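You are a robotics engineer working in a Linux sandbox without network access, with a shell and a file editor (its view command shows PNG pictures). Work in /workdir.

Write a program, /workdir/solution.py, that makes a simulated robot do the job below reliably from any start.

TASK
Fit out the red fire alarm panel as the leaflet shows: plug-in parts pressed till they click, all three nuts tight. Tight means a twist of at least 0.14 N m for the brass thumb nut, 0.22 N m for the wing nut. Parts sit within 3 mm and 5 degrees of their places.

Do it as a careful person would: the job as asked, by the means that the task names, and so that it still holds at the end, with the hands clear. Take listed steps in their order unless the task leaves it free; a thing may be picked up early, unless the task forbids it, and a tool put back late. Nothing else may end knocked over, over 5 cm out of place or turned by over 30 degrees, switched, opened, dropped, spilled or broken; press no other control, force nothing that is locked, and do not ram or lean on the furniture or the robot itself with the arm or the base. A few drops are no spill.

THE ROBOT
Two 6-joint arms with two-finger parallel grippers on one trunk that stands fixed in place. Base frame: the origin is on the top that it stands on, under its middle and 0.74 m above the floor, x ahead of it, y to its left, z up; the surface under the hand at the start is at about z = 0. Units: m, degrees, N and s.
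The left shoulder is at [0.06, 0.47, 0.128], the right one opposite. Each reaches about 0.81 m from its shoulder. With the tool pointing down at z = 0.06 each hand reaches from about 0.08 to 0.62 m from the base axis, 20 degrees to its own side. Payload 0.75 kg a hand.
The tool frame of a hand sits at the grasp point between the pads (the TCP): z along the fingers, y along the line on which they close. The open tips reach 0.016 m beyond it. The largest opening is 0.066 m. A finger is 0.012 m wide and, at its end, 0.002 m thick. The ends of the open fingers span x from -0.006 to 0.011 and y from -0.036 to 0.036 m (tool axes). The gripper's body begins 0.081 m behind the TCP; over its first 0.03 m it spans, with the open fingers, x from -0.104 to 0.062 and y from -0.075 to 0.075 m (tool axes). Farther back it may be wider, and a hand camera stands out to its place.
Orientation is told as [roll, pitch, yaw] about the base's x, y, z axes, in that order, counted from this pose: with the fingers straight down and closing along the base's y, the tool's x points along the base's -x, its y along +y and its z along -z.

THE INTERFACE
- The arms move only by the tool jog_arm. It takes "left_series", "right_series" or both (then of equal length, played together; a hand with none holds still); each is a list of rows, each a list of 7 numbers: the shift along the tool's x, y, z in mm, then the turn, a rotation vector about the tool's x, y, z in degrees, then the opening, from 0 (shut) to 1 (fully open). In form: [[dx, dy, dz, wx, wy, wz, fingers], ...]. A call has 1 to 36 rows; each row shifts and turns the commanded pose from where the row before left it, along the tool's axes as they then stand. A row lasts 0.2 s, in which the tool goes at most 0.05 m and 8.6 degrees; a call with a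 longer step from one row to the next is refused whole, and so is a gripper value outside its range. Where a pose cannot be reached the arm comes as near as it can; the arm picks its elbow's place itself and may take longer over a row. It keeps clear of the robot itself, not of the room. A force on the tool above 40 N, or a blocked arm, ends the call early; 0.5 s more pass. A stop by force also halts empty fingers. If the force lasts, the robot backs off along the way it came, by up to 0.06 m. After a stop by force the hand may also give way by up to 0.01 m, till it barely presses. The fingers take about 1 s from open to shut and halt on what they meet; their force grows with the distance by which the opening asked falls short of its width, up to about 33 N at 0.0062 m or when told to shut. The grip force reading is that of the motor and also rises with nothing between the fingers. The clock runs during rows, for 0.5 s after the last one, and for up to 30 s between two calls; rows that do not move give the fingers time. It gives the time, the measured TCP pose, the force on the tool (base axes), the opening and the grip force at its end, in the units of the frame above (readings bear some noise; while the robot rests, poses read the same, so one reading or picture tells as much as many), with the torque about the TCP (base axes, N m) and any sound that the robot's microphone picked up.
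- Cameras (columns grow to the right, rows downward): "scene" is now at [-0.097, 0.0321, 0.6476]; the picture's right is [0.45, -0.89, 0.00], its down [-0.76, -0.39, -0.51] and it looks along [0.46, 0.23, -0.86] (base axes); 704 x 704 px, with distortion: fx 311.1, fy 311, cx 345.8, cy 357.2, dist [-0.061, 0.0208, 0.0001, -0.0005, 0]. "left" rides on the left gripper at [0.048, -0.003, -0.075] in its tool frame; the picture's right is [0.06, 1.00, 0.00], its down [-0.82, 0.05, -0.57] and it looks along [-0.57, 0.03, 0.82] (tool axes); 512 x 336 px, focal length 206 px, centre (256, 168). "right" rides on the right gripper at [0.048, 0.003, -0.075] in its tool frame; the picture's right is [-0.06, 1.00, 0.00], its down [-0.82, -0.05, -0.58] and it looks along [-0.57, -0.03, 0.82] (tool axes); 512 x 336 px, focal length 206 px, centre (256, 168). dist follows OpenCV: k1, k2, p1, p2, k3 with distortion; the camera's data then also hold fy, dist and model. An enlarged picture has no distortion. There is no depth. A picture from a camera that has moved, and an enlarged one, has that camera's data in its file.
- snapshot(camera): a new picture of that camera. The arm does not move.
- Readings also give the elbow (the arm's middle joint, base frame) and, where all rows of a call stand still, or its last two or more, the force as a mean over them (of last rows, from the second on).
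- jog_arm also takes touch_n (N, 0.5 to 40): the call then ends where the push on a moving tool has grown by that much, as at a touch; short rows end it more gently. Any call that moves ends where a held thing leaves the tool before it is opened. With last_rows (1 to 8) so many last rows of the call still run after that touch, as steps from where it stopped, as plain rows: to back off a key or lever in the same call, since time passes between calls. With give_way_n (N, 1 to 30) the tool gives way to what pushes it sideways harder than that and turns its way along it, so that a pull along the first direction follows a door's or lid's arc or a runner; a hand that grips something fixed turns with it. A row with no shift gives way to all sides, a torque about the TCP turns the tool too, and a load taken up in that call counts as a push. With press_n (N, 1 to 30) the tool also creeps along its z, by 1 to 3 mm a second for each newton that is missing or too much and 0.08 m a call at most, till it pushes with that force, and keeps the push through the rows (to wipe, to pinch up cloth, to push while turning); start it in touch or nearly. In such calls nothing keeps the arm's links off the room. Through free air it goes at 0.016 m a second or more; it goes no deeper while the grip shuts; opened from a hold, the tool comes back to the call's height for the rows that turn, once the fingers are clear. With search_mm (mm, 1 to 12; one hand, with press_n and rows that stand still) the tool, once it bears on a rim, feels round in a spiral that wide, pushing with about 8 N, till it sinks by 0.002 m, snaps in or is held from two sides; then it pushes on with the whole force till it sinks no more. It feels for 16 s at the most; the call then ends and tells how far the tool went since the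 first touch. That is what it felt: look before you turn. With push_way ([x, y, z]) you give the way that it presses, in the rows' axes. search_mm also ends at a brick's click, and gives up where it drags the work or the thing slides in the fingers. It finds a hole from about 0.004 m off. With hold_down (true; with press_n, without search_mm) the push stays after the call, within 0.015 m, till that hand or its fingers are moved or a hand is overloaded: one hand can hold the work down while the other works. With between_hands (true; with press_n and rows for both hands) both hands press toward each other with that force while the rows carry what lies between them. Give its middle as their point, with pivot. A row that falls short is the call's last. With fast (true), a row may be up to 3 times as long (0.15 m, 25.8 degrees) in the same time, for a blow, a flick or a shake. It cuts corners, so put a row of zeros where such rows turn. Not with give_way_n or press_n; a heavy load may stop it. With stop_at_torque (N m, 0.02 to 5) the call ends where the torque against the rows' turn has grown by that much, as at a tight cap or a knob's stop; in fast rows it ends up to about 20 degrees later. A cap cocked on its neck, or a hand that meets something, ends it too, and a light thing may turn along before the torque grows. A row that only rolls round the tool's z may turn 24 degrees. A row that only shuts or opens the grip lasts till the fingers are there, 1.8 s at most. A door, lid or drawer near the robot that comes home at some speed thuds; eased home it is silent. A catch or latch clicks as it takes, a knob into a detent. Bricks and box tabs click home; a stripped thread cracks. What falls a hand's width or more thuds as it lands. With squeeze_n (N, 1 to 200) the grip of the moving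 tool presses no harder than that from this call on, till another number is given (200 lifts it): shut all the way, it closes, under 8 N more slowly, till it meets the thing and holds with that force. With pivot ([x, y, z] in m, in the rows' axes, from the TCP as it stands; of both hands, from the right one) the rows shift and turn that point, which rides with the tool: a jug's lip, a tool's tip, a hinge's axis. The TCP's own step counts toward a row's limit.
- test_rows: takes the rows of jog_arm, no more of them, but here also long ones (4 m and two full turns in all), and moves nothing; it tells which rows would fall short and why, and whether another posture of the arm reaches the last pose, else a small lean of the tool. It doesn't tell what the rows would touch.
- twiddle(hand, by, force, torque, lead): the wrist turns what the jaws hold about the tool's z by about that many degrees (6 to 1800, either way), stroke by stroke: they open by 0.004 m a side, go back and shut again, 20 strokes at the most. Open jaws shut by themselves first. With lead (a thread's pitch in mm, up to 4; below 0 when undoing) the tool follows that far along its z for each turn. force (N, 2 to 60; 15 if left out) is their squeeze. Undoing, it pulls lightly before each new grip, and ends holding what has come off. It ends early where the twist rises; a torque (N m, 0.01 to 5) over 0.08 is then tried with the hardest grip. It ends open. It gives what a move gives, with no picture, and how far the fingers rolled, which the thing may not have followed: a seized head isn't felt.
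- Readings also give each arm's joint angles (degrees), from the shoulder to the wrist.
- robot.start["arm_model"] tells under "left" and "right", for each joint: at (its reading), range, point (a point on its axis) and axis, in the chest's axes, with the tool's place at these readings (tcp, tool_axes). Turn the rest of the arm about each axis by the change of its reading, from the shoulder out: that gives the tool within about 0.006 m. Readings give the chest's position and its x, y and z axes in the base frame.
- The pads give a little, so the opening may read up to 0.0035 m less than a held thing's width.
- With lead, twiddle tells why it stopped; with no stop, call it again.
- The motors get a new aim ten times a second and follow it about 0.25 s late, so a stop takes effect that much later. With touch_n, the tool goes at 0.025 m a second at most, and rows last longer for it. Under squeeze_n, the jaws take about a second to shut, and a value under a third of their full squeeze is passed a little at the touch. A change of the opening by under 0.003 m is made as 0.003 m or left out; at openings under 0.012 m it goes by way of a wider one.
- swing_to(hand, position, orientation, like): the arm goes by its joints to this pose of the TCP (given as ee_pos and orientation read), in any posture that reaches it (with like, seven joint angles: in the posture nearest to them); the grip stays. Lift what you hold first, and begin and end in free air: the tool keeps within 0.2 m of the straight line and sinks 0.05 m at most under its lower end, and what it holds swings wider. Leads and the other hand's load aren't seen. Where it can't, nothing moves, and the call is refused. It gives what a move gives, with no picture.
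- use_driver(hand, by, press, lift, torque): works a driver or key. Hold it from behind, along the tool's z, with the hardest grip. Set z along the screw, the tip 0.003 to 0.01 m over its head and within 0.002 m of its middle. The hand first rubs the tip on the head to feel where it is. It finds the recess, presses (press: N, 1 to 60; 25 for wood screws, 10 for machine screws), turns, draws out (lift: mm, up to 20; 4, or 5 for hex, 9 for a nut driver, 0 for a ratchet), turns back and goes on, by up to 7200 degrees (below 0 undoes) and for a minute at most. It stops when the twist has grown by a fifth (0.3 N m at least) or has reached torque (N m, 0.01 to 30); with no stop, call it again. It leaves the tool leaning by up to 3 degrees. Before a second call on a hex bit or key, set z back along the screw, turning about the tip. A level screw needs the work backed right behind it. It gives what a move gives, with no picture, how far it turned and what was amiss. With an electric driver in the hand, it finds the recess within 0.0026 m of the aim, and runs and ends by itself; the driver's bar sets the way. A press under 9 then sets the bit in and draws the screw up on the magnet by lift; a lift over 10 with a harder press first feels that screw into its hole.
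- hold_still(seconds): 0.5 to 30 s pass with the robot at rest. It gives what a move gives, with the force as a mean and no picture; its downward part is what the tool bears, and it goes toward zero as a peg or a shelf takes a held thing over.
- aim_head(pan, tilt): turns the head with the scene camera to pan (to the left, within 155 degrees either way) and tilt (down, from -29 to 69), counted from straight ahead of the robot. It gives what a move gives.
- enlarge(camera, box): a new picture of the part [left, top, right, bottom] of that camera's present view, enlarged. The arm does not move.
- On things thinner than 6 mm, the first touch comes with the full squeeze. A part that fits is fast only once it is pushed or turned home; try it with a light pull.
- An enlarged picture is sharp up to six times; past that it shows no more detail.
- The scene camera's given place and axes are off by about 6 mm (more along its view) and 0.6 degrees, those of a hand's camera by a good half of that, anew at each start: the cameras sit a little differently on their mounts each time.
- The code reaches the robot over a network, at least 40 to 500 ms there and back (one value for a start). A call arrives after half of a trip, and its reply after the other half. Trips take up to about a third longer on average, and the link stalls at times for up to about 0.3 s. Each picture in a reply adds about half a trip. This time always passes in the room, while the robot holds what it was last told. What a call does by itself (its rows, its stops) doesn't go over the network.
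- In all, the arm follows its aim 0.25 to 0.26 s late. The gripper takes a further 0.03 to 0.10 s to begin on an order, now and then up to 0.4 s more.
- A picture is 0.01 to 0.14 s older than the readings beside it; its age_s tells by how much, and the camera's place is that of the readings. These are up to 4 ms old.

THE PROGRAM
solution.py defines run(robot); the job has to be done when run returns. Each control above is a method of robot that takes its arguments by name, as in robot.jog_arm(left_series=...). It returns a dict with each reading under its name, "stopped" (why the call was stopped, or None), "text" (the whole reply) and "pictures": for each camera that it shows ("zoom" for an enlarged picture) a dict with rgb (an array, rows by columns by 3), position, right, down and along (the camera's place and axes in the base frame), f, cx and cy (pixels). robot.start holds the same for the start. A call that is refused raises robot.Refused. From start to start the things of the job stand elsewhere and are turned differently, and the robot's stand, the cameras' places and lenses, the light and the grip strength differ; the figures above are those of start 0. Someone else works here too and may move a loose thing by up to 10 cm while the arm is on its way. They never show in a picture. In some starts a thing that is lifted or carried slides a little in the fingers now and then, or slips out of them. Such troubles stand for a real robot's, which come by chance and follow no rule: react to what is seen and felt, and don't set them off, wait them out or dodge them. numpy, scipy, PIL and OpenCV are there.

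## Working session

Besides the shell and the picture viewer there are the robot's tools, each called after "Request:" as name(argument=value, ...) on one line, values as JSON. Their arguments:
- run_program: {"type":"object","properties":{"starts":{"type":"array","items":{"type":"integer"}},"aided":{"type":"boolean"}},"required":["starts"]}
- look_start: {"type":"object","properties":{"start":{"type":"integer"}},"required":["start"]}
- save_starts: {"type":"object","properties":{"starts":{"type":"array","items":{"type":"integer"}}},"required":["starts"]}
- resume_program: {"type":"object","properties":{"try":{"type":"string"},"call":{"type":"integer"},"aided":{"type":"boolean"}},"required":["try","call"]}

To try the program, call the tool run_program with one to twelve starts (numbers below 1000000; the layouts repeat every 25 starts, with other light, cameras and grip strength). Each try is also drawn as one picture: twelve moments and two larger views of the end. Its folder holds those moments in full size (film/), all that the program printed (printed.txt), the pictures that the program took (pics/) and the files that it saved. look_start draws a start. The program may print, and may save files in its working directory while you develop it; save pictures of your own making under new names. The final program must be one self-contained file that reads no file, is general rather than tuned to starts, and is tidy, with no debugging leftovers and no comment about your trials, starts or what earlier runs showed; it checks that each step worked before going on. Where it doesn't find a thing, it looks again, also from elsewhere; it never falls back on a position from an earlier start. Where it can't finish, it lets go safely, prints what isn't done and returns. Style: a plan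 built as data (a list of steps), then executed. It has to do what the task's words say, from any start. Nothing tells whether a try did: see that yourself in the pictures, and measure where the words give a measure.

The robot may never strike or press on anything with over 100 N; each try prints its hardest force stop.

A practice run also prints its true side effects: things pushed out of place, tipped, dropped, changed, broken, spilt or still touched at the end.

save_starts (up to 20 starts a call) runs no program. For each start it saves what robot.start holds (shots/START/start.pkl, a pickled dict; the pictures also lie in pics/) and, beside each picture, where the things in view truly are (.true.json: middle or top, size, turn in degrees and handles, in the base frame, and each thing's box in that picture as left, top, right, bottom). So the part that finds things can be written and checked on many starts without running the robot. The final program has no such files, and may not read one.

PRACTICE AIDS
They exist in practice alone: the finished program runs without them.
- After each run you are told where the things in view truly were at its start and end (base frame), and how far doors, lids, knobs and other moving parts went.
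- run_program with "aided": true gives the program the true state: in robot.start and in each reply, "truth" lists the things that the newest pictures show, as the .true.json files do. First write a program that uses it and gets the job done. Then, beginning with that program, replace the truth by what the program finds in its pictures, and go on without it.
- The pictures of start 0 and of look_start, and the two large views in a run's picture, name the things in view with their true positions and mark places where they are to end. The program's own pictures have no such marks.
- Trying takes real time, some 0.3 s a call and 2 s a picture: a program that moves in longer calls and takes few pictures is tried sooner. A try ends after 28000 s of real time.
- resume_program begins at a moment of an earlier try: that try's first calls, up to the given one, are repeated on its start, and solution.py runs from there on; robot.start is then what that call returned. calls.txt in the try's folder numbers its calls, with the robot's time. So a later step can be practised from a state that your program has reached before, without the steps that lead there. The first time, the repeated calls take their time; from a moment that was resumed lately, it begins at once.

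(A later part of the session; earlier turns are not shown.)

```bash
cd /workdir && cat src/a_geometry.py src/b_solids.py src/c_models.py
```

```text
import collections
import functools
import itertools
import math

import cv2
import numpy as np
from scipy.spatial.transform import Rotation

cv2.setNumThreads(1)

# ---------------------------------------------------------------------------
# Geometry. Poses are 4 x 4 matrices, lengths metres, angles radians.
# ---------------------------------------------------------------------------

MM = 0.001
DEG = math.pi / 180
UP = np.array([0.0, 0.0, 1.0])
TOOL_DOWN = np.diag([-1.0, 1.0, -1.0])


def unit(v):
    v = np.asarray(v, float)
    return v / (np.linalg.norm(v, axis=-1, keepdims=True) + 1e-12)


def norm(v):
    return float(np.linalg.norm(v))


def rotation(vector):
    return cv2.Rodrigues(np.asarray(vector, float))[0]


def rotation_vector(matrix):
    return Rotation.from_matrix(matrix[:3, :3]).as_rotvec()


def pose(position=(0, 0, 0), axes=None):
    T = np.eye(4)
    T[:3, 3] = position
    if axes is not None:
        T[:3, :3] = axes[:3, :3]
    return T


def shift(x=0.0, y=0.0, z=0.0):
    return pose((x, y, z))


def turn(x=0.0, y=0.0, z=0.0):
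    return pose(axes=rotation((x, y, z)))


def inverse(T):
    return pose(-T[:3, :3].T @ T[:3, 3], T[:3, :3].T)


def apply(T, points):
    return np.asarray(points) @ T[:3, :3].T + T[:3, 3]


def nudged(T, step, about=None):
    """T shifted by step[:3] and turned by step[3:] about a point, all in base axes."""
    about = T[:3, 3] if about is None else about
    R = rotation(step[3:])
    return pose(about + R @ (T[:3, 3] - about) + step[:3], R @ T[:3, :3])


def difference(A, B):
    """The step that takes pose B to pose A."""
    return np.r_[A[:3, 3] - B[:3, 3], rotation_vector(A[:3, :3] @ B[:3, :3].T)]


def heading(T):
    return math.atan2(T[1, 0], T[0, 0])


def lean(T):
    """The angle between a pose's z and the vertical."""
    return math.acos(np.clip(T[2, 2], -1, 1))


def lever(arm):
    """Turns a step about one point into the step that it gives to another, so far away."""
    return np.block([[np.eye(3), np.cross(arm, np.eye(3))], [np.zeros((3, 3)), np.eye(3)]])


# ---------------------------------------------------------------------------
# Shapes: every thing is a set of convex solids, written down in millimetres.
# ---------------------------------------------------------------------------

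MOST_FACES = 26


class Solid:
    """The convex body between two polygons with matching corners; its colour may be a pair (sides, top)."""

    def __init__(self, first, second, colour, bevel=0.0, rims=(True, True), sides=True):
        a, b = np.array(first, float) * MM, np.array(second, float) * MM
        self.corners = np.vstack([a, b])
        self.bevel = bevel * MM
        a2, b2 = np.roll(a, -1, 0), np.roll(b, -1, 0)
        normals = unit(np.vstack([np.cross(b2 - a, b - a2), np.cross(a, a2).sum(0), np.cross(b, b2).sum(0)]))
        middles = np.vstack([(a + a2 + b + b2) / 4, a.mean(0), b.mean(0)])
        normals *= np.sign(((middles - self.corners.mean(0)) * normals).sum(1))[:, None]
        self.planes = np.c_[normals, -(normals * middles).sum(1)]
        sides_colour, top_colour = np.broadcast_to(colour, (2, 3))
        self.colours = np.where(normals[:, 2:] > 0.9, top_colour, sides_colour)
        self.edges = []
        for i in range(len(a)):
            if rims[0]:
                self.edges.append((a[i], a2[i], normals[i], normals[-2]))
            if rims[1]:
                self.edges.append((b[i], b2[i], normals[i], normals[-1]))
            if sides is True or (sides and i in sides):
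                self.edges.append((a[i], b[i], normals[i], normals[(i - 1) % len(a)]))


def oblong(x, y, length, width, z):
    return [(x + i * length / 2, y + j * width / 2, z) for i, j in ((-1, -1), (1, -1), (1, 1), (-1, 1))]


def circle(x, y, diameter, z, corners=24, start=0.0):
    angles = start + np.arange(corners) * 2 * math.pi / corners
    return [(x + diameter / 2 * math.cos(a), y + diameter / 2 * math.sin(a), z) for a in angles]


def box(x, y, length, width, low, high, colour, bevel=0.0, **edges):
    return [Solid(oblong(x, y, length, width, low), oblong(x, y, length, width, high), colour, bevel, **edges)]


def rod(x, y, diameter, low, high, colour, tip=None, corners=24, start=0.0, bevel=0.0, **edges):
    return [Solid(circle(x, y, diameter, low, corners, start), circle(x, y, tip or diameter, high, corners, start),
                  colour, bevel, **edges)]


def walls(outline, profile, colour, bevel=0.0, sides=True):
    """A closed wall: outline(inset, z) gives its corners, profile its cross-section as (inset, z)."""
    rings = np.array([outline(inset, z) for inset, z in profile])
    return [Solid(rings[:, i - 1], rings[:, i], colour, bevel, (False, False), sides) for i in range(rings.shape[1])]


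def rim_profile(low, high, wall, lead):
    inner = [(wall - lead, high), (wall, high - 1.3 * lead)] if lead else [(wall, high)]
    return [(0, low), (0, high), *inner, (wall, low)]


def collar(x, y, length, width, low, high, wall, colour, lead=0.0, **edges):
    """An oblong wall of the given outer size; lead is the width of the slope that leads into it."""
    return walls(lambda inset, z: oblong(x, y, length - 2 * inset, width - 2 * inset, z),
                 rim_profile(low, high, wall, lead), colour, **edges)


def ring(x, y, diameter, low, high, wall, colour, lead=0.0, corners=20, **edges):
    return walls(lambda inset, z: circle(x, y, diameter - 2 * inset, z, corners),
                 rim_profile(low, high, wall, lead), colour, **edges)


class Shape:
    """Solids, with points along their edges for matching against pictures."""

    def __init__(self, solids, spacing=2.0):
        self.solids = solids
        self.planes = np.tile([0.0, 0.0, 0.0, -1.0], (len(solids), MOST_FACES, 1))
        self.colours = np.zeros((len(solids), MOST_FACES, 3))
        for i, solid in enumerate(solids):
            self.planes[i, :len(solid.planes)] = solid.planes
            self.colours[i, :len(solid.planes)] = solid.colours
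        self.low = np.array([s.corners.min(0) for s in solids])
        self.high = np.array([s.corners.max(0) for s in solids])
        picks = np.array(list(itertools.product((0, 1), repeat=3)))
        self.boxes = np.where(picks[None], self.high[:, None], self.low[:, None])
        self.size = self.high.max(0) - self.low.min(0)
        self.middle = (self.high.max(0) + self.low.min(0)) / 2
        rows = []
        for i, solid in enumerate(solids):
            for p, q, a, b in solid.edges:
                length = norm(q - p)
                trim = min(0.25, 1.2 * MM / length)
                count = max(1, int(length * (1 - 2 * trim) / (spacing * MM) + 0.37))
                for t in trim + (1 - 2 * trim) * (np.arange(count) + 0.5) / count:
                    rows.append([*(p + t * (q - p)), *((q - p) / length), *a, *b, solid.bevel, i])
        rows = np.array(rows).reshape(-1, 14)
        self.points, self.along, self.face_a, self.face_b = (rows[:, i:i + 3] for i in (0, 3, 6, 9))
        self.bevel, self.owner = rows[:, 12], rows[:, 13].astype(int)


# ---------------------------------------------------------------------------
# The things of the job. A part's origin is the middle of its underside as it sits in the panel.
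# ---------------------------------------------------------------------------

RED, PINK, BLACK, SLATE = (150, 40, 38), (170, 85, 85), (24, 22, 24), (62, 62, 65)
WHITE, GREY, STEEL, BRASS = (215, 215, 215), (128, 132, 136), (110, 105, 105), (150, 115, 30)
ORANGE, BLUE, YELLOW, GREEN = (205, 100, 30), (50, 100, 190), (200, 160, 30), (45, 115, 65)
UNLINED = dict(rims=(False, False), sides=False)
TOP_RIM = dict(rims=(False, True), sides=False)

STUDS = ((-114, 79), (74, 7))
PINS = ((-114, 3), (74, 71))
TALL_STUD = (-32, -62)

UPRIGHT, ON_FRONT, ON_SIDE, ON_HEAD = np.eye(4), turn(x=90 * DEG), turn(y=90 * DEG), turn(x=180 * DEG)


def spans(rows):
    """Middles and half sizes of boxes given as (x from, x to, y from, y to, z from, z to) in millimetres."""
    ends = np.array(rows, float).reshape(-1, 3, 2) * MM
    return np.c_[ends.mean(2), np.abs(ends[..., 1] - ends[..., 0]) / 2]


def span(x, y, length, width, low, high):
    return x - length / 2, x + length / 2, y - width / 2, y + width / 2, low, high


class Kind:
    """What all things of one sort share.

    tint: brightness, red less green and green less blue, against the bench's, and how much the first may vary.
    hull: the boxes that it fills. turns: how many times it looks alike in a full turn about its z.
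    rests: the ways it may lie, the usual one first. grips: (axis, width, spots) by which it may be held.
    marks: solids that tell the faces of a plain block apart."""

    def __init__(self, name, solids, tint, hull=None, turns=1, rests=(UPRIGHT,), grips=(), marks=(), spacing=1.5):
        self.name, self.tint, self.turns, self.rests, self.grips = name, np.array(tint), turns, rests, grips
        self.shape = Shape(solids, spacing)
        self.marked = Shape([*solids[:1], *marks], spacing) if marks else None
        self.middle, self.size = self.shape.middle, self.shape.size
        self.hull = np.r_[self.middle, self.size / 2][None] if hull is None else spans(hull)
        self.likenesses = np.array([turn(z=2 * math.pi * i / turns) for i in range(turns)])
        self.corners = np.vstack([solid.corners for solid in solids])

    def resting(self, axes, x, y, ground):
        """The pose with these axes whose middle is over a spot, and whose lowest corner is on the ground."""
        R = axes[:3, :3]
        return pose(np.r_[(x, y) - (R @ self.middle)[:2], ground - (self.corners @ R[2]).min()], R)


def finger_solids(opening, margin=0.0):
    solids = []
    for side in (-1, 1):
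        def section(z, back, front, thick):
            inner = opening / 2 + 0.1 + (16 - z) * 0.095
            corners = ((back - margin, -margin), (front + margin, -margin),
                       (front + margin, thick + margin), (back - margin, thick + margin))
            return [(x, side * (inner + y), z) for x, y in corners]
        tip, knee = section(16 + margin, -1, 9.1, 1.7), section(-34, -18.3, 19, 18.85)
        solids.append(Solid(tip, knee, BLACK, rims=(True, False), sides=(0, 2)))
        if margin:
            solids += [Solid(knee, section(-48, -22, 31, 22), BLACK),
                       Solid(section(-48, -22, 31, 22), section(-62, -24, 31, 22), BLACK)]
    return solids


@functools.lru_cache(maxsize=None)
def finger_screen(opening):
    return Shape(finger_solids(opening, 1.0), 50)


def case_kind():
    solids = collar(0, 0, 300, 220, 1, 29.8, 3, RED, bevel=1.2, sides=(1, 2)) + box(0, 0, 296, 216, 0, 6, PINK, **UNLINED)
    hull = [span(0, 0, 300, 220, 0, 6), span(*TALL_STUD, 6, 6, 6, 84), span(113, -60, 27, 39.5, 6, 42),
            *(span(x, 0, 3, 220, 0, 30) for x in (-148.5, 148.5)), *(span(0, y, 300, 3, 0, 30) for y in (-108.5, 108.5)),
            span(-32, -62, 213, 32, 6, 16), span(118, 52, 46, 88, 6, 16)]
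    for x, y in itertools.product((-55, 15), (13, 73)):
        solids += rod(x, y, 8.2, 6, 16.2, (STEEL, WHITE), corners=16, **TOP_RIM)
    for places, top, tip, taper in ((STUDS, 27.1, 3.3, 1), (PINS, 24.3, 2.4, 4)):
        for x, y in places:
            solids += rod(x, y, 11.2, 6, 16.2, ((90, 25, 10), BRASS), corners=6, start=30 * DEG, **TOP_RIM)
            solids += rod(x, y, 4.8, 16.2, top - taper, STEEL, corners=12, **UNLINED)
            solids += rod(x, y, 4.8, top - taper, top, (STEEL, WHITE), tip=tip, corners=8, **TOP_RIM)
            hull.append(span(x, y, 5, 5, 6, top))
    solids += rod(*TALL_STUD, 5.4, 6, 70, RED, corners=16, **UNLINED)
    solids += rod(*TALL_STUD, 6, 70, 83, STEEL, corners=16, rims=(False, False))
    solids += rod(*TALL_STUD, 6, 83, 84, (STEEL, WHITE), tip=4.2, corners=12, **TOP_RIM)
    for x in (-87, 23):
        solids += collar(x, -62, 102.9, 31.9, 6, 16, 2.8, (BLACK, SLATE))
    solids += collar(118, 52, 46.1, 88.1, 6, 15.9, 3.5, ((140, 65, 62), (170, 170, 170)), lead=1.7, sides=(1, 2))
    solids += box(113, -60, 27.2, 39.5, 6, 36.1, (BLACK, SLATE)) + collar(113, -60, 26.4, 38.8, 36.1, 42.1, 2, (BLACK, SLATE))
    return Kind("case", solids, (-0.35, 0.81, 0.04, 0.3), hull, spacing=2.5)


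def board_kind():
    solids = box(0, 0, 210, 99.8, 0, 2, ((40, 100, 55), (70, 125, 85)), sides=False)
    hull = [span(0, 0, 210, 100, 0, 2), span(0, 0, 30, 20, 2, 28), span(60, -32, 27, 27, 2, 7)]
    for x, y in STUDS + PINS:
        solids += rod(x + 20, y - 43, 6.4, 1.9, 2.02, (50, 50, 50), corners=12, **TOP_RIM)
    sockets = [(x, 36, 28.8, 17.8, 10, 2.15, colour, 0.9) for x, colour in zip((-57, -19, 19, 57), (ORANGE, BLUE, YELLOW, WHITE))]
    sockets += [(x, -8, 9.8, 49.8, 12, 2.7, WHITE, 1.45) for x in (-76, -42)]
    sockets += [(x, 2, 19.65, 24.65, 8, 2.1, ((45, 45, 47), (95, 95, 98)), 1) for x in (42, 74)]
    sockets += [(x, -36, 28.6, 14.6, 9, 2, (BLACK, SLATE), 1) for x in (-12, 24)]
    for x, y, length, width, top, wall, colour, lead in sockets:
        solids += collar(x, y, length, width, 2, top, wall, colour, lead)
        hull.append(span(x, y, length, width, 2, top))
    solids += ring(60, -32, 27, 2, 7.2, 2.2, WHITE, 1)
    for i in range(-3, 4):
        solids += box(i * 28 / 6, 0, 2, 20, 2, 28, ((15, 15, 15), (50, 50, 52)))
    solids += box(0, 0, 29.8, 19.8, 2, 5, (15, 15, 15), **UNLINED)
    return Kind("circuit board", solids, (-0.5, -0.42, 0.27, 0.4), hull, spacing=2.0,
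                grips=((0, 30, ((0, 0, 14),)), (1, 20, ((0, 0, 14),))))


def mat_kind():
    solids, hull = box(0, 0, 216, 268, 0, 6, (75, 78, 82), 1), [span(0, 0, 216, 268, 0, 6)]
    pockets = [(x, -99, 28.4, 17, 11) for x in (-78, -26, 26, 78)] + [(x, -41, 28.4, 14, 11) for x in (26, 78)]
    for x, y, length, width, top in pockets + [(x, 75, 8.6, 49.7, 15.7) for x in (-78, -26)]:
        solids += collar(x, y, length, width, 6, top, 1.5, (BLACK, SLATE))
        hull.append(span(x, y, length, width, 6, top))
    return Kind("mat", solids, (-0.44, -0.03, -0.05, 0.12), hull, spacing=4.0)


def rest_kind():
    sizes = ((0, 0, 220, 80, 0, 4), (-65, 0, 10, 79.6, 4, 14), (65, 0, 10, 79.6, 4, 14))
    return Kind("board rest", [box(*size, SLATE)[0] for size in sizes], (-0.55, -0.03, -0.04, 0.15),
                [span(*size) for size in sizes], 2, spacing=3.0)


def stand_hull(x, y, width):
    """Steps that cover a leaflet stand whose lower edge is at x, y; it leans back towards +y."""
    return [(x - width / 2, x + width / 2, y + 0.54 * z - 9, y + 200, z, z + 15) for z in range(0, 270, 15)]


def leaflet_kind():
    def strip(x, width, **edges):
        return Solid(oblong(x, 1.5, width, 3, 1), oblong(x, 55.5, width, 3, 101), (190, 190, 185), **edges)

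    solids = [strip(0, 340, **UNLINED), strip(-190, 40, rims=(True, False), sides=(0,)), strip(190, 40, rims=(True, False), sides=(1,))]
    return Kind("leaflet", solids, (0.25, 0.06, 0.08, 0.2), stand_hull(0, 0, 430), spacing=3.0)


def neighbour_kind():
    """The job next door, known by its green block: with it go a bin, a smoke alarm, a tray and a leaflet stand."""
    solids = box(0, 0, 98, 55, 0, 12, (160, 185, 135)) + box(0, 0, 60, 22, 11, 12.1, WHITE, **TOP_RIM)
    hull = [span(0, 0, 100, 58, 0, 13), span(12, -107, 66, 96, 0, 33), span(170, -59, 140, 140, 0, 62),
            span(95, -59, 30, 30, 0, 10), span(335, -77, 110, 110, 0, 25), *stand_hull(171, 112, 440)]
    return Kind("neighbour", solids, (0.25, -0.06, 0.24, 0.15), hull, spacing=3.0)


def plug_kind(name, colour, tint):
    marks = []
    for x in (-7.6, 0, 7.6):
        marks += rod(x, 0, 4.4, 20, 21.05, STEEL, corners=12) + box(x, -6.05, 4.4, 1, 11, 15.5, BLACK)
    return Kind(name + " plug", box(0, 0, 24, 13, 0, 21, colour, 1), tint, rests=(ON_FRONT, UPRIGHT, ON_SIDE), marks=marks,
                grips=((0, 24, ((0, 0, 6), (0, 0, 10.5), (0, 0, 14))), (1, 13, ((0, 0, 7), (0, 0, 14))), (2, 21, ((0, 0, 10.5),))))


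def thumb_nut_kind():
    solids = rod(0, 0, 19.8, 4, 14.5, BRASS) + rod(0, 0, 10.3, 0, 4, BRASS, corners=16)
    solids += rod(0, 0, 5.5, -0.02, 14.52, (40, 30, 10), corners=12, sides=False)
    return Kind("thumb nut", solids, (-0.2, 0.21, 0.74, 0.6), turns=24, rests=(UPRIGHT, ON_FRONT, ON_HEAD),
                grips=((0, 20, ((0, 0, 9),)), (2, 14.5, ((0, 0, 7.25),))))


def wing_nut_kind():
    solids = rod(0, 0, 15, 0, 8.2, STEEL, corners=20) + rod(0, 0, 7, -0.02, 8.22, (40, 40, 40), corners=12, sides=False)
    wing = ((7.5, 0.5), (18, 8.7), (17.4, 16.5), (15.2, 18), (9, 16.7), (4.8, 7))
    solids += [Solid(*([(side * x, y, z) for x, z in wing] for y in (-1.5, 1.5)), STEEL, 0.6) for side in (-1, 1)]
    hull = [span(0, 0, 15, 15, 0, 8), span(-13, 0, 10, 3, 3, 18), span(13, 0, 10, 3, 3, 18)]
    rests = (ON_FRONT, *(turn(y=a * DEG) @ ON_FRONT for a in (-20, 20)), turn(x=115 * DEG), UPRIGHT)
    return Kind("wing nut", solids, (-0.15, -0.03, -0.01, 0.5), hull, 2, rests, spacing=1.0,
                grips=((0, 36, ((0, 0, 12.5),)), (1, 15, ((0, 0, 5),)), (2, 8, ((0, 0, 4),))))


def display_kind():
    solids = box(0, 0, 48.2, 64, 8, 22, WHITE, 0.6) + box(0, 0, 43.3, 59.2, 21, 22.1, (45, 45, 47), **TOP_RIM)
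    solids += box(0, 19.1, 37.1, 14.6, 21, 22.2, (130, 180, 125), **TOP_RIM) + box(0, -32, 40, 0.4, 12, 20, GREEN)
    for y, colour in ((2.4, (200, 55, 50)), (-8.9, YELLOW), (-20.2, (50, 170, 85))):
        solids += rod(-14.1, y, 7.4, 21, 22.2, colour, corners=10, **TOP_RIM)
    solids += box(0, 0, 22, 34, 0, 8, BLACK, **UNLINED)
    return Kind("display", solids, (-0.2, 0, 0.02, 0.7), [span(0, 0, 48, 64, 8, 22), span(0, 0, 22, 34, 0, 8)], spacing=2.0,
                grips=((0, 48, ((0, 0, 14), (0, -18, 14), (0, 18, 14))),))


def supply_kind():
    solids = box(0, 0, 37.8, 79.8, 0, 46.2, (130, 132, 132), 0.5)
    for i in range(-4, 5):
        solids += box(0, 7.5 * i, 26, 2.8, 45, 46.3, (50, 50, 50), **TOP_RIM)
    return Kind("power supply", solids, (-0.1, -0.03, 0, 0.5), turns=2, rests=(UPRIGHT, ON_SIDE), spacing=2.5,
                grips=((0, 38, ((0, 0, 29), (0, -20, 29), (0, 20, 29))),))


def strap_kind():
    solids = box(0, 0, 140, 32.6, 9, 12, YELLOW, 0.4) + rod(0, 0, 7.4, 11, 12.05, (40, 35, 15), corners=12, **TOP_RIM)
    solids += box(0, -14.8, 140, 3, 0, 9, YELLOW, 0.4) + box(0, 14.8, 140, 3, 0, 9, YELLOW, 0.4)
    return Kind("strap", solids, (-0.04, 0.17, 0.94, 0.3), turns=2, spacing=2.0,
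                grips=((1, 33, tuple((x, 0, 6) for x in (-55, -28, 0, 28, 55))),))


CASE, BOARD, MAT, REST, LEAFLET, NEIGHBOUR = case_kind(), board_kind(), mat_kind(), rest_kind(), leaflet_kind(), neighbour_kind()
THUMB_NUT, WING_NUT, DISPLAY, SUPPLY, STRAP = thumb_nut_kind(), wing_nut_kind(), display_kind(), supply_kind(), strap_kind()
ORANGE_PLUG = plug_kind("orange", ORANGE, (-0.12, 0.58, 0.64, 0.3))
BLUE_PLUG = plug_kind("blue", BLUE, (-0.17, -0.38, -0.5, 0.3))
YELLOW_PLUG = plug_kind("yellow", YELLOW, (0.07, 0.18, 0.97, 0.25))
WHITE_PLUG = plug_kind("white", WHITE, (0.48, 0.03, 0.03, 0.15))
CARD = Kind("card", box(0, 0, 4.2, 44, 0, 40, (35, 70, 135), 0.7) + box(0, 0, 5.8, 18, 20.2, 32, BLACK),
            (-0.6, -0.33, -0.42, 0.5), [span(0, 0, 4.2, 44, 0, 40)], 2, (UPRIGHT, ON_SIDE),
            ((0, 4, ((0, 0, 26), *((0, y, z) for y in (-15, 15) for z in (12, 31)))), (1, 44, ((0, 0, 18), (0, 0, 30)))))
RELAY = Kind("relay", box(0, 0, 15, 20, 0, 24, GREY, 0.8), (0.1, -0.03, -0.04, 0.18), None, 2, (ON_SIDE, ON_FRONT, UPRIGHT),
             ((1, 20, ((0, 0, 6), (0, 0, 12), (0, 0, 16))), (0, 15, ((0, 0, 7), (0, 0, 15))), (2, 24, ((0, 0, 12),))),
             box(0, 0, 9, 12, 23, 24.05, WHITE))
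FUSE = Kind("fuse", box(0, 0, 24, 10, 0, 20, (190, 45, 40), 0.8), (-0.27, 0.97, 0.05, 0.35), None, 2, (ON_FRONT, UPRIGHT, ON_SIDE),
            ((0, 24, ((0, 0, 6), (0, 0, 10), (0, 0, 13.5))), (1, 10, ((0, 0, 7), (0, 0, 13.5))), (2, 20, ((0, 0, 10),))),
            box(0, 0, 17, 4, 19, 20.05, WHITE))
BUZZER = Kind("buzzer", rod(0, 0, 22, 0, 16, (BLACK, SLATE), bevel=0.8) + rod(0, 0, 4.3, 15, 16.05, WHITE, corners=16, **TOP_RIM),
              (-0.67, 0, -0.03, 0.2), None, 24, (UPRIGHT, ON_FRONT), ((0, 22, ((0, 0, 10.5),)), (2, 16, ((0, 0, 8),))),
              rod(0, 0, 4.3, 15, 16.05, WHITE, corners=12))
BATTERY = Kind("battery", box(0, 0, 96, 25, 0, 62, (45, 45, 50), 0.6), (-0.9, -0.03, -0.04, 0.3), None, 2, (UPRIGHT, ON_FRONT),
               ((1, 25, ((0, 0, 42), (-20, 0, 42), (20, 0, 42))),), spacing=3.0)
```

```bash
cd /workdir && cat src/d_vision.py src/e_kinematics.py
```

```text
# ---------------------------------------------------------------------------
# Vision: shapes are matched to the edges of pictures.
# ---------------------------------------------------------------------------

def tone(rgb):
    """Colours on a scale where equal ratios look about equally far apart."""
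    return np.log(np.asarray(rgb, np.float32) + np.float32(22))


def edge_maps(tones, faint):
    """How much edge there is in each of eight directions; a slope as small as faint counts half."""
    gx, gy = cv2.Scharr(tones, -1, 1, 0) / 32, cv2.Scharr(tones, -1, 0, 1) / 32
    xx, xy, yy = (gx * gx).sum(2), (gx * gy).sum(2), (gy * gy).sum(2)
    strength = np.hypot(xx - yy, 2 * xy)
    strength = strength / (strength + np.float32(faint) ** 2)
    angle = np.arctan2(2 * xy, xx - yy)
    maps = [strength * np.maximum(np.cos(angle - np.float32(k * math.pi / 4)), 0) ** 2 for k in range(8)]
    return [cv2.GaussianBlur(m, (0, 0), 0.7) for m in maps]


def camera_pose(picture):
    axes = np.stack([picture["right"], picture["down"], picture["along"]], 1)
    return pose(picture["position"], Rotation.from_matrix(axes).as_matrix())


class View:
    """A picture without distortion, its camera's pose, and (shape, pose) pairs that may hide things in it."""

    def __init__(self, picture, T=None, screens=()):
        self.rgb = np.asarray(picture["rgb"])
        self.height, self.width = self.rgb.shape[:2]
        self.f = picture["f"]
        self.centre = np.array([picture["cx"], picture["cy"]]) - 0.5
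        self.T = camera_pose(picture) if T is None else T
        self.screens = list(screens)
        self.reading = None

    def tones(self):
        return cv2.GaussianBlur(tone(self.rgb), (0, 0), 0.8)

    def grain(self):
        steps = np.linalg.norm(self.tones[::4, 2::4] - self.tones[::4, :-2:4], axis=2) / 2
        return max(float(np.median(steps)), 0.003)

    def pixels(self, points):
        q = (np.asarray(points) - self.T[:3, 3]) @ self.T[:3, :3]
        return self.centre + self.f * q[..., :2] / np.maximum(q[..., 2:], 1e-3)

    def depth(self, points):
        return (np.asarray(points) - self.T[:3, 3]) @ self.T[:3, 2]

    def rays(self, pixels):
        flat = (np.asarray(pixels) - self.centre) / self.f
        return np.concatenate([flat, np.ones_like(flat[..., :1])], -1) @ self.T[:3, :3].T

    def on_level(self, pixels, z):
        rays = self.rays(pixels)
        return self.T[:3, 3] + rays * ((z - self.T[2, 3]) / rays[..., 2:])

    def inside(self, pixels, margin=3):
        return ((pixels > margin) & (pixels < np.array([self.width, self.height]) - 1 - margin)).all(-1)

    def sample(self, image, pixels):
        grid = np.asarray(pixels, np.float32)
        grid = grid if grid.ndim == 3 else grid[:, None]
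        values = cv2.remap(image, grid[..., 0], grid[..., 1], cv2.INTER_LINEAR, borderMode=cv2.BORDER_REPLICATE)
        return values if np.ndim(pixels) == 3 else values[:, 0]

    def cast(self, pixels, bodies):
        """What each pixel would show: depth, number of the body and of its solid, colour and face normal."""
        count = len(pixels)
        depth, which, part = np.full(count, 9.0), np.full(count, -1), np.full(count, -1)
        colour, normal = np.zeros((count, 3)), np.zeros((count, 3))
        rays = self.rays(pixels)
        for number, (shape, T) in enumerate(bodies):
            corners = apply(T, shape.boxes)
            spots = self.pixels(corners)
            low, high = spots.min(1), spots.max(1)
            ray, solid = np.nonzero((pixels[:, :1] > low[:, 0]) & (pixels[:, :1] < high[:, 0])
                                    & (pixels[:, 1:] > low[:, 1]) & (pixels[:, 1:] < high[:, 1]))
            if not len(ray):
                continue
            eye = apply(inverse(T), self.T[:3, 3])
            outside = (shape.planes[..., :3] @ eye + shape.planes[..., 3])[solid]
            rate = np.einsum("ijk,ik->ij", shape.planes[solid, :, :3], rays[ray] @ T[:3, :3])
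            reach = -outside / np.where(np.abs(rate) < 1e-9, 1e-9, rate)
            entering = np.where(rate <= -1e-9, reach, -9.0)
            face, near = entering.argmax(1), entering.max(1)
            hit = (near < np.where(rate > -1e-9, reach, 9.0).min(1)) & (near > 0) & (near < depth[ray])
            order = np.flatnonzero(hit)[np.argsort(-near[hit])]
            ray, solid = ray[order], solid[order]
            depth[ray], which[ray], part[ray] = near[order], number, solid
            colour[ray] = shape.colours[solid, face[order]]
            normal[ray] = shape.planes[solid, face[order], :3] @ T[:3, :3].T
        return depth, which, part, colour, normal

    @functools.lru_cache(maxsize=2)
    def slope(self, scale):
        """The edge maps at a reduced size."""
        small = cv2.resize(self.tones, None, fx=1 / scale, fy=1 / scale, interpolation=cv2.INTER_AREA)
        return edge_maps(small, 0.012 + 2.5 * self.grain / scale)


class Outline:
    """The edge points of a shape that a view should show, with the change of colour across each."""

    def __init__(self, view, shape, T, others=(), most=700):
        R = T[:3, :3]
        eye = apply(inverse(T), view.T[:3, 3])
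        sight = unit(eye - shape.points)
        front_a, front_b = (sight * shape.face_a).sum(1) > 0, (sight * shape.face_b).sum(1) > 0
        bend = (shape.face_a * shape.face_b).sum(1)
        points = apply(T, shape.points)
        pixels = view.pixels(points)
        wanted = (front_a ^ front_b) | (front_a & front_b & (bend < 0.9))
        wanted &= view.inside(pixels) & (view.depth(points) > 0.02) & (np.abs((sight * shape.along).sum(1)) < 0.97)
        index = np.flatnonzero(wanted)
        if len(index) > 2 * most:
            index = index[np.linspace(0, len(index) - 1, 2 * most).astype(int)]
        points, pixels = points[index], pixels[index]
        along = unit(view.pixels(points + shape.along[index] @ R.T * 1e-4) - pixels)
        across = np.c_[-along[:, 1], along[:, 0]]
        bodies = [(shape, T), *others, *view.screens]
        probes = np.vstack([pixels - 1.3 * across, pixels + 1.3 * across, pixels])
        depth, which, _, colour, normal = (a.reshape(3, len(index), *a.shape[1:]) for a in view.cast(probes, bodies))
        own = view.depth(points)
        shown = (depth[2] > own - 0.4 * MM) & (depth[:2] > own * (1 - 8 / view.f) - MM).all(0)
        shown &= (which <= len(others)).all(0)
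        shades = tone(colour * (0.62 + 0.38 * np.clip(normal[..., 2:], -0.5, 1)))
        change = shades[1] - shades[0]
        bare = (which[:2] < 0).any(0)
        hue = shades - shades.mean(2, keepdims=True)
        change[bare] = (hue[1] - hue[0])[bare]
        shown &= bare | (np.abs(change).max(1) > 0.01) | ((normal[0] * normal[1]).sum(1) < 0.9)
        shown &= (which[:2] >= 0).any(0)
        index = index[shown]
        outward = unit(shape.face_a[index] + shape.face_b[index])
        limb = unit(np.cross(sight[index], shape.along[index]))
        limb *= np.sign((limb * outward).sum(1))[:, None]
        bulge = np.where((front_a ^ front_b)[index, None], limb, outward)
        inward = (shape.face_a[index] + shape.face_b[index]) / np.maximum(1 + bend[index, None], 0.5)
        self.index = index
        self.points = apply(T, shape.points[index] + shape.bevel[index, None] * (bulge - inward))
        self.pixels, self.across, self.change = view.pixels(self.points), across[shown], change[shown]
        self.weight = np.where(bare | (np.abs(change).max(1) > 0.2), 1.0, 0.6)[shown]
        self.view = view

    def measure(self, reach):
        """Finds the picture's edges across each point, up to so many pixels away."""
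        view = self.view
        steps = np.arange(-reach - 2, reach + 3.0)
        line = self.pixels[:, None] + steps[:, None] * self.across[:, None]
        side = 1.5 * self.across[:, None, ::-1] * (1, -1)
        profile = sum(view.sample(view.tones, line + k * side) for k in (-1, 0, 1)) / 3
        slope = (profile[:, 2:] - profile[:, :-2]) / 2
        size = np.linalg.norm(slope, axis=2)
        before, here, after = size[:, :-2], size[:, 1:-1], size[:, 2:]
        peak = (here > before) & (here >= after)
        self.offsets = steps[2:-2] + np.clip(0.5 * (after - before) / np.maximum(2 * here - before - after, 1e-6), -1, 1)
        agree = (slope[:, 1:-1] * unit(self.change)[:, None]).sum(2) / (here + 1e-6)
        trust = 0.95 * np.minimum(np.linalg.norm(self.change, axis=1) / 0.7, 1)[:, None]
        clear = here ** 2 / (here ** 2 + (0.006 + 2 * view.grain) ** 2) * (0.6 + 0.4 * here / (here + 0.1))
        self.votes = peak * clear * (1 - trust * np.clip(0.6 - agree, 0, 1))

    def rates(self, about):
        """Pixels across the edge for each of the six parts of a step of the shape."""
        view = self.view
        flat = (self.pixels - view.centre) / view.f
        push = np.c_[self.across, -(flat * self.across).sum(1)] @ view.T[:3, :3].T
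        push *= (view.f / view.depth(self.points))[:, None]
        return np.c_[push, np.cross(self.points - about, push)]

    def match(self, moved, spread):
        """The likeliest edge offset for each point, and the faith in it."""
        odds = self.votes * np.exp(-0.5 * ((self.offsets - moved[:, None]) / spread) ** 2)
        total = odds.sum(1)
        return (odds * self.offsets).sum(1) / (total + 1e-9), self.weight * total / (total + 0.25)

    def agreement(self, moved, spread=1.0):
        return (self.votes * np.exp(-0.5 * ((self.offsets - moved[:, None]) / spread) ** 2)).max(1)


def doubt(position, angle, axes=None):
    """The stiffness that holds a fit to its guess, from the likely errors along and about each axis."""
    stiffness = np.diag(1 / np.r_[np.broadcast_to(position, 3), np.broadcast_to(angle, 3)] ** 2)
    frame = np.kron(np.eye(2), np.eye(3) if axes is None else axes[:3, :3])
    return frame @ stiffness @ frame.T


class Fit:
    """A pose found in pictures: score is the share of the expected edges that are there."""

    def __init__(self, T, score=0.0, count=0, stiffness=None):
        self.T, self.score, self.count, self.stiffness = T, score, count, stiffness


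def refine(views, shape, T, stiffness, others=(), spreads=(3.0, 1.5, 0.9), guess=None):
    """Moves a shape (or one shape for each view) till its edges lie on those of the views."""
    guess = T if guess is None else guess
    shapes = shape if isinstance(shape, list) else [shape] * len(views)
    fit = Fit(T)
    for spread in spreads:
        outlines = [o for o in (Outline(v, s, T, others) for v, s in zip(views, shapes)) if len(o.points)]
        if sum(len(o.points) for o in outlines) < 8:
            return Fit(T)
        for outline in outlines:
            outline.measure(int(2.5 * spread + 2))
        rates = [o.rates(T[:3, 3]) for o in outlines]
        step, away = np.zeros(6), difference(T, guess)
        for _ in range(5):
            seen, pull = np.zeros((6, 6)), -stiffness @ away
            for outline, J in zip(outlines, rates):
                offset, faith = outline.match(J @ step, spread)
                faith = faith / (0.5 + spread) ** 2
                seen, pull = seen + (J.T * faith) @ J, pull + J.T @ (faith * offset)
            step = np.linalg.solve(seen + stiffness, pull)
        T = nudged(T, step)
        weights = np.concatenate([o.weight for o in outlines])
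        agree = np.concatenate([o.agreement(J @ step) for o, J in zip(outlines, rates)])
        fit = Fit(T, float(agree @ weights / weights.sum()), len(weights), seen)
    return fit


def search(view, shape, poses, reach, others=(), grain=0.7 * MM, keep=3, level=True):
    """Slides each pose over the view by up to reach; gives the best few as (score, pose)."""
    found = []
    for T in poses:
        middle = apply(T, shape.middle)
        size = view.f / max(float(view.depth(middle)), 0.02)
        scale = int(np.clip(round(grain * size), 1, 10))
        outline = Outline(view, shape, T, others, most=160)
        if len(outline.points) < 8:
            continue
        maps = view.slope(scale)
        span = max(1, int(reach * size / scale))
        spots = np.rint((outline.pixels + 0.5) / scale - 0.5).astype(int)
        ways = np.rint(np.arctan2(outline.across[:, 1], outline.across[:, 0]) * 8 / math.pi).astype(int) % 8
        total = np.zeros((2 * span + 1, 2 * span + 1), np.float32)
        height, width = maps[0].shape
        for (u, v), way, weight in zip(spots, ways, outline.weight):
            left, top = max(u - span, 0), max(v - span, 0)
            patch = maps[way][top:min(v + span + 1, height), left:min(u + span + 1, width)]
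            top, left = top - v + span, left - u + span
            total[top:top + patch.shape[0], left:left + patch.shape[1]] += np.float32(weight) * patch
        total /= outline.weight.sum()
        for _ in range(min(keep, 2)):
            v, u = np.unravel_index(total.argmax(), total.shape)
            pixel = view.pixels(middle) + scale * np.array([u - span, v - span])
            there = view.on_level(pixel, middle[2]) if level else view.T[:3, 3] + view.rays(pixel) * view.depth(middle)
            found.append((float(total[v, u]), pose(there - middle) @ T))
            total[max(v - 3, 0):v + 4, max(u - 3, 0):u + 4] = 0
    return sorted(found, key=lambda f: -f[0])[:keep]


def mark_evidence(view, marked, T, others):
    """Above nothing where a view shows the marks that a block in this pose would show, below where it lacks them."""
    corners = view.pixels(apply(T, marked.boxes[0]))
    pixels = np.stack(np.meshgrid(*np.linspace(corners.min(0), corners.max(0), 70).T), -1).reshape(-1, 2)
    pixels = pixels[view.inside(pixels)]
    depth, which, part, _, normal = view.cast(pixels, [(marked, T), *others, *view.screens])
    local = apply(inverse(T), view.T[:3, 3] + view.rays(pixels) * depth[:, None])
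    inner = (which == 0) & ((np.abs(local - marked.middle) > marked.size / 2 - 1.3 * MM).sum(1) < 2)
    tones, evidence = view.sample(view.tones, pixels), 0.0
    for face in (T[:3, 2], -T[:3, 1]):
        marks, plain = (inner & (normal @ face > 0.9) & wanted for wanted in (part > 0, part == 0))
        if min(marks.sum(), plain.sum()) > 15:
            oddness = np.linalg.norm(tones - np.median(tones[plain], axis=0), axis=1)
            evidence += np.clip(oddness[marks].mean() - 0.6 * oddness[plain].mean() - 0.1, -0.1, 0.1) * min(marks.sum() / 60, 1)
    return evidence


# ---------------------------------------------------------------------------
# Kinematics. A chain is the shoulder's pose and six joints, all counted as on the right arm.
# ---------------------------------------------------------------------------

ELBOW = np.array([0.0598, 0.0, 0.3])
FOREARM = 0.2999
WRIST_TO_TOOL = 0.1997
JOINT_LOW = np.array([-175, -104, 2, -175, -105, -175]) * DEG
JOINT_HIGH = np.array([175, 70, 178, 175, 126, 175]) * DEG


def joint_frames(shoulder, q):
    """The frame after each joint, and last the tool's."""
    steps = (turn(z=q[0]), turn(y=q[1]), shift(*ELBOW) @ turn(y=q[2]), shift(z=FOREARM) @ turn(z=q[3]),
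             turn(y=q[4]), turn(z=q[5]), shift(z=WRIST_TO_TOOL))
    return list(itertools.accumulate(steps, np.matmul, initial=shoulder))[1:]


def tool_pose(shoulder, q):
    return joint_frames(shoulder, q)[-1]


def joint_rates(shoulder, q):
    """The tool's step for a turn of each joint."""
    *frames, tool = joint_frames(shoulder, q)
    axes = np.array([T[:3, k] for T, k in zip(frames, (2, 1, 1, 2, 1, 2))])
    return np.c_[np.cross(axes, [tool[:3, 3] - T[:3, 3] for T in frames]), axes].T


def joint_angles(shoulder, T):
    """The joints for one or many tool poses, elbow up and wrist bent down; not numbers where out of reach."""
    T = inverse(shoulder) @ T
    x, y, z = np.moveaxis(T[..., :3, 3] - WRIST_TO_TOOL * T[..., :3, 2], -1, 0)
    upper, lead = norm(ELBOW), math.atan2(ELBOW[0], ELBOW[2])
    out = np.hypot(x, y)
    cosine = (out ** 2 + z ** 2 - upper ** 2 - FOREARM ** 2) / (2 * upper * FOREARM)
    bend = np.arccos(np.where(np.abs(cosine) <= 1, cosine, np.nan))
    waist = np.arctan2(y, x)
    rise = np.arctan2(out, z) - np.arctan2(FOREARM * np.sin(bend), upper + FOREARM * np.cos(bend))
    c, s, cp, sp = np.cos(waist), np.sin(waist), np.cos(rise + bend), np.sin(rise + bend)
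    forearm = np.stack([c * cp, s * cp, -sp, -s, c, 0 * c, c * sp, s * sp, cp], -1).reshape(*waist.shape, 3, 3)
    W = forearm @ T[..., :3, :3]
    return np.stack([waist, rise - lead, bend + lead, np.arctan2(W[..., 1, 2], W[..., 0, 2]),
                     np.arccos(np.clip(W[..., 2, 2], -1, 1)), np.arctan2(W[..., 2, 1], -W[..., 2, 0])], -1)
```

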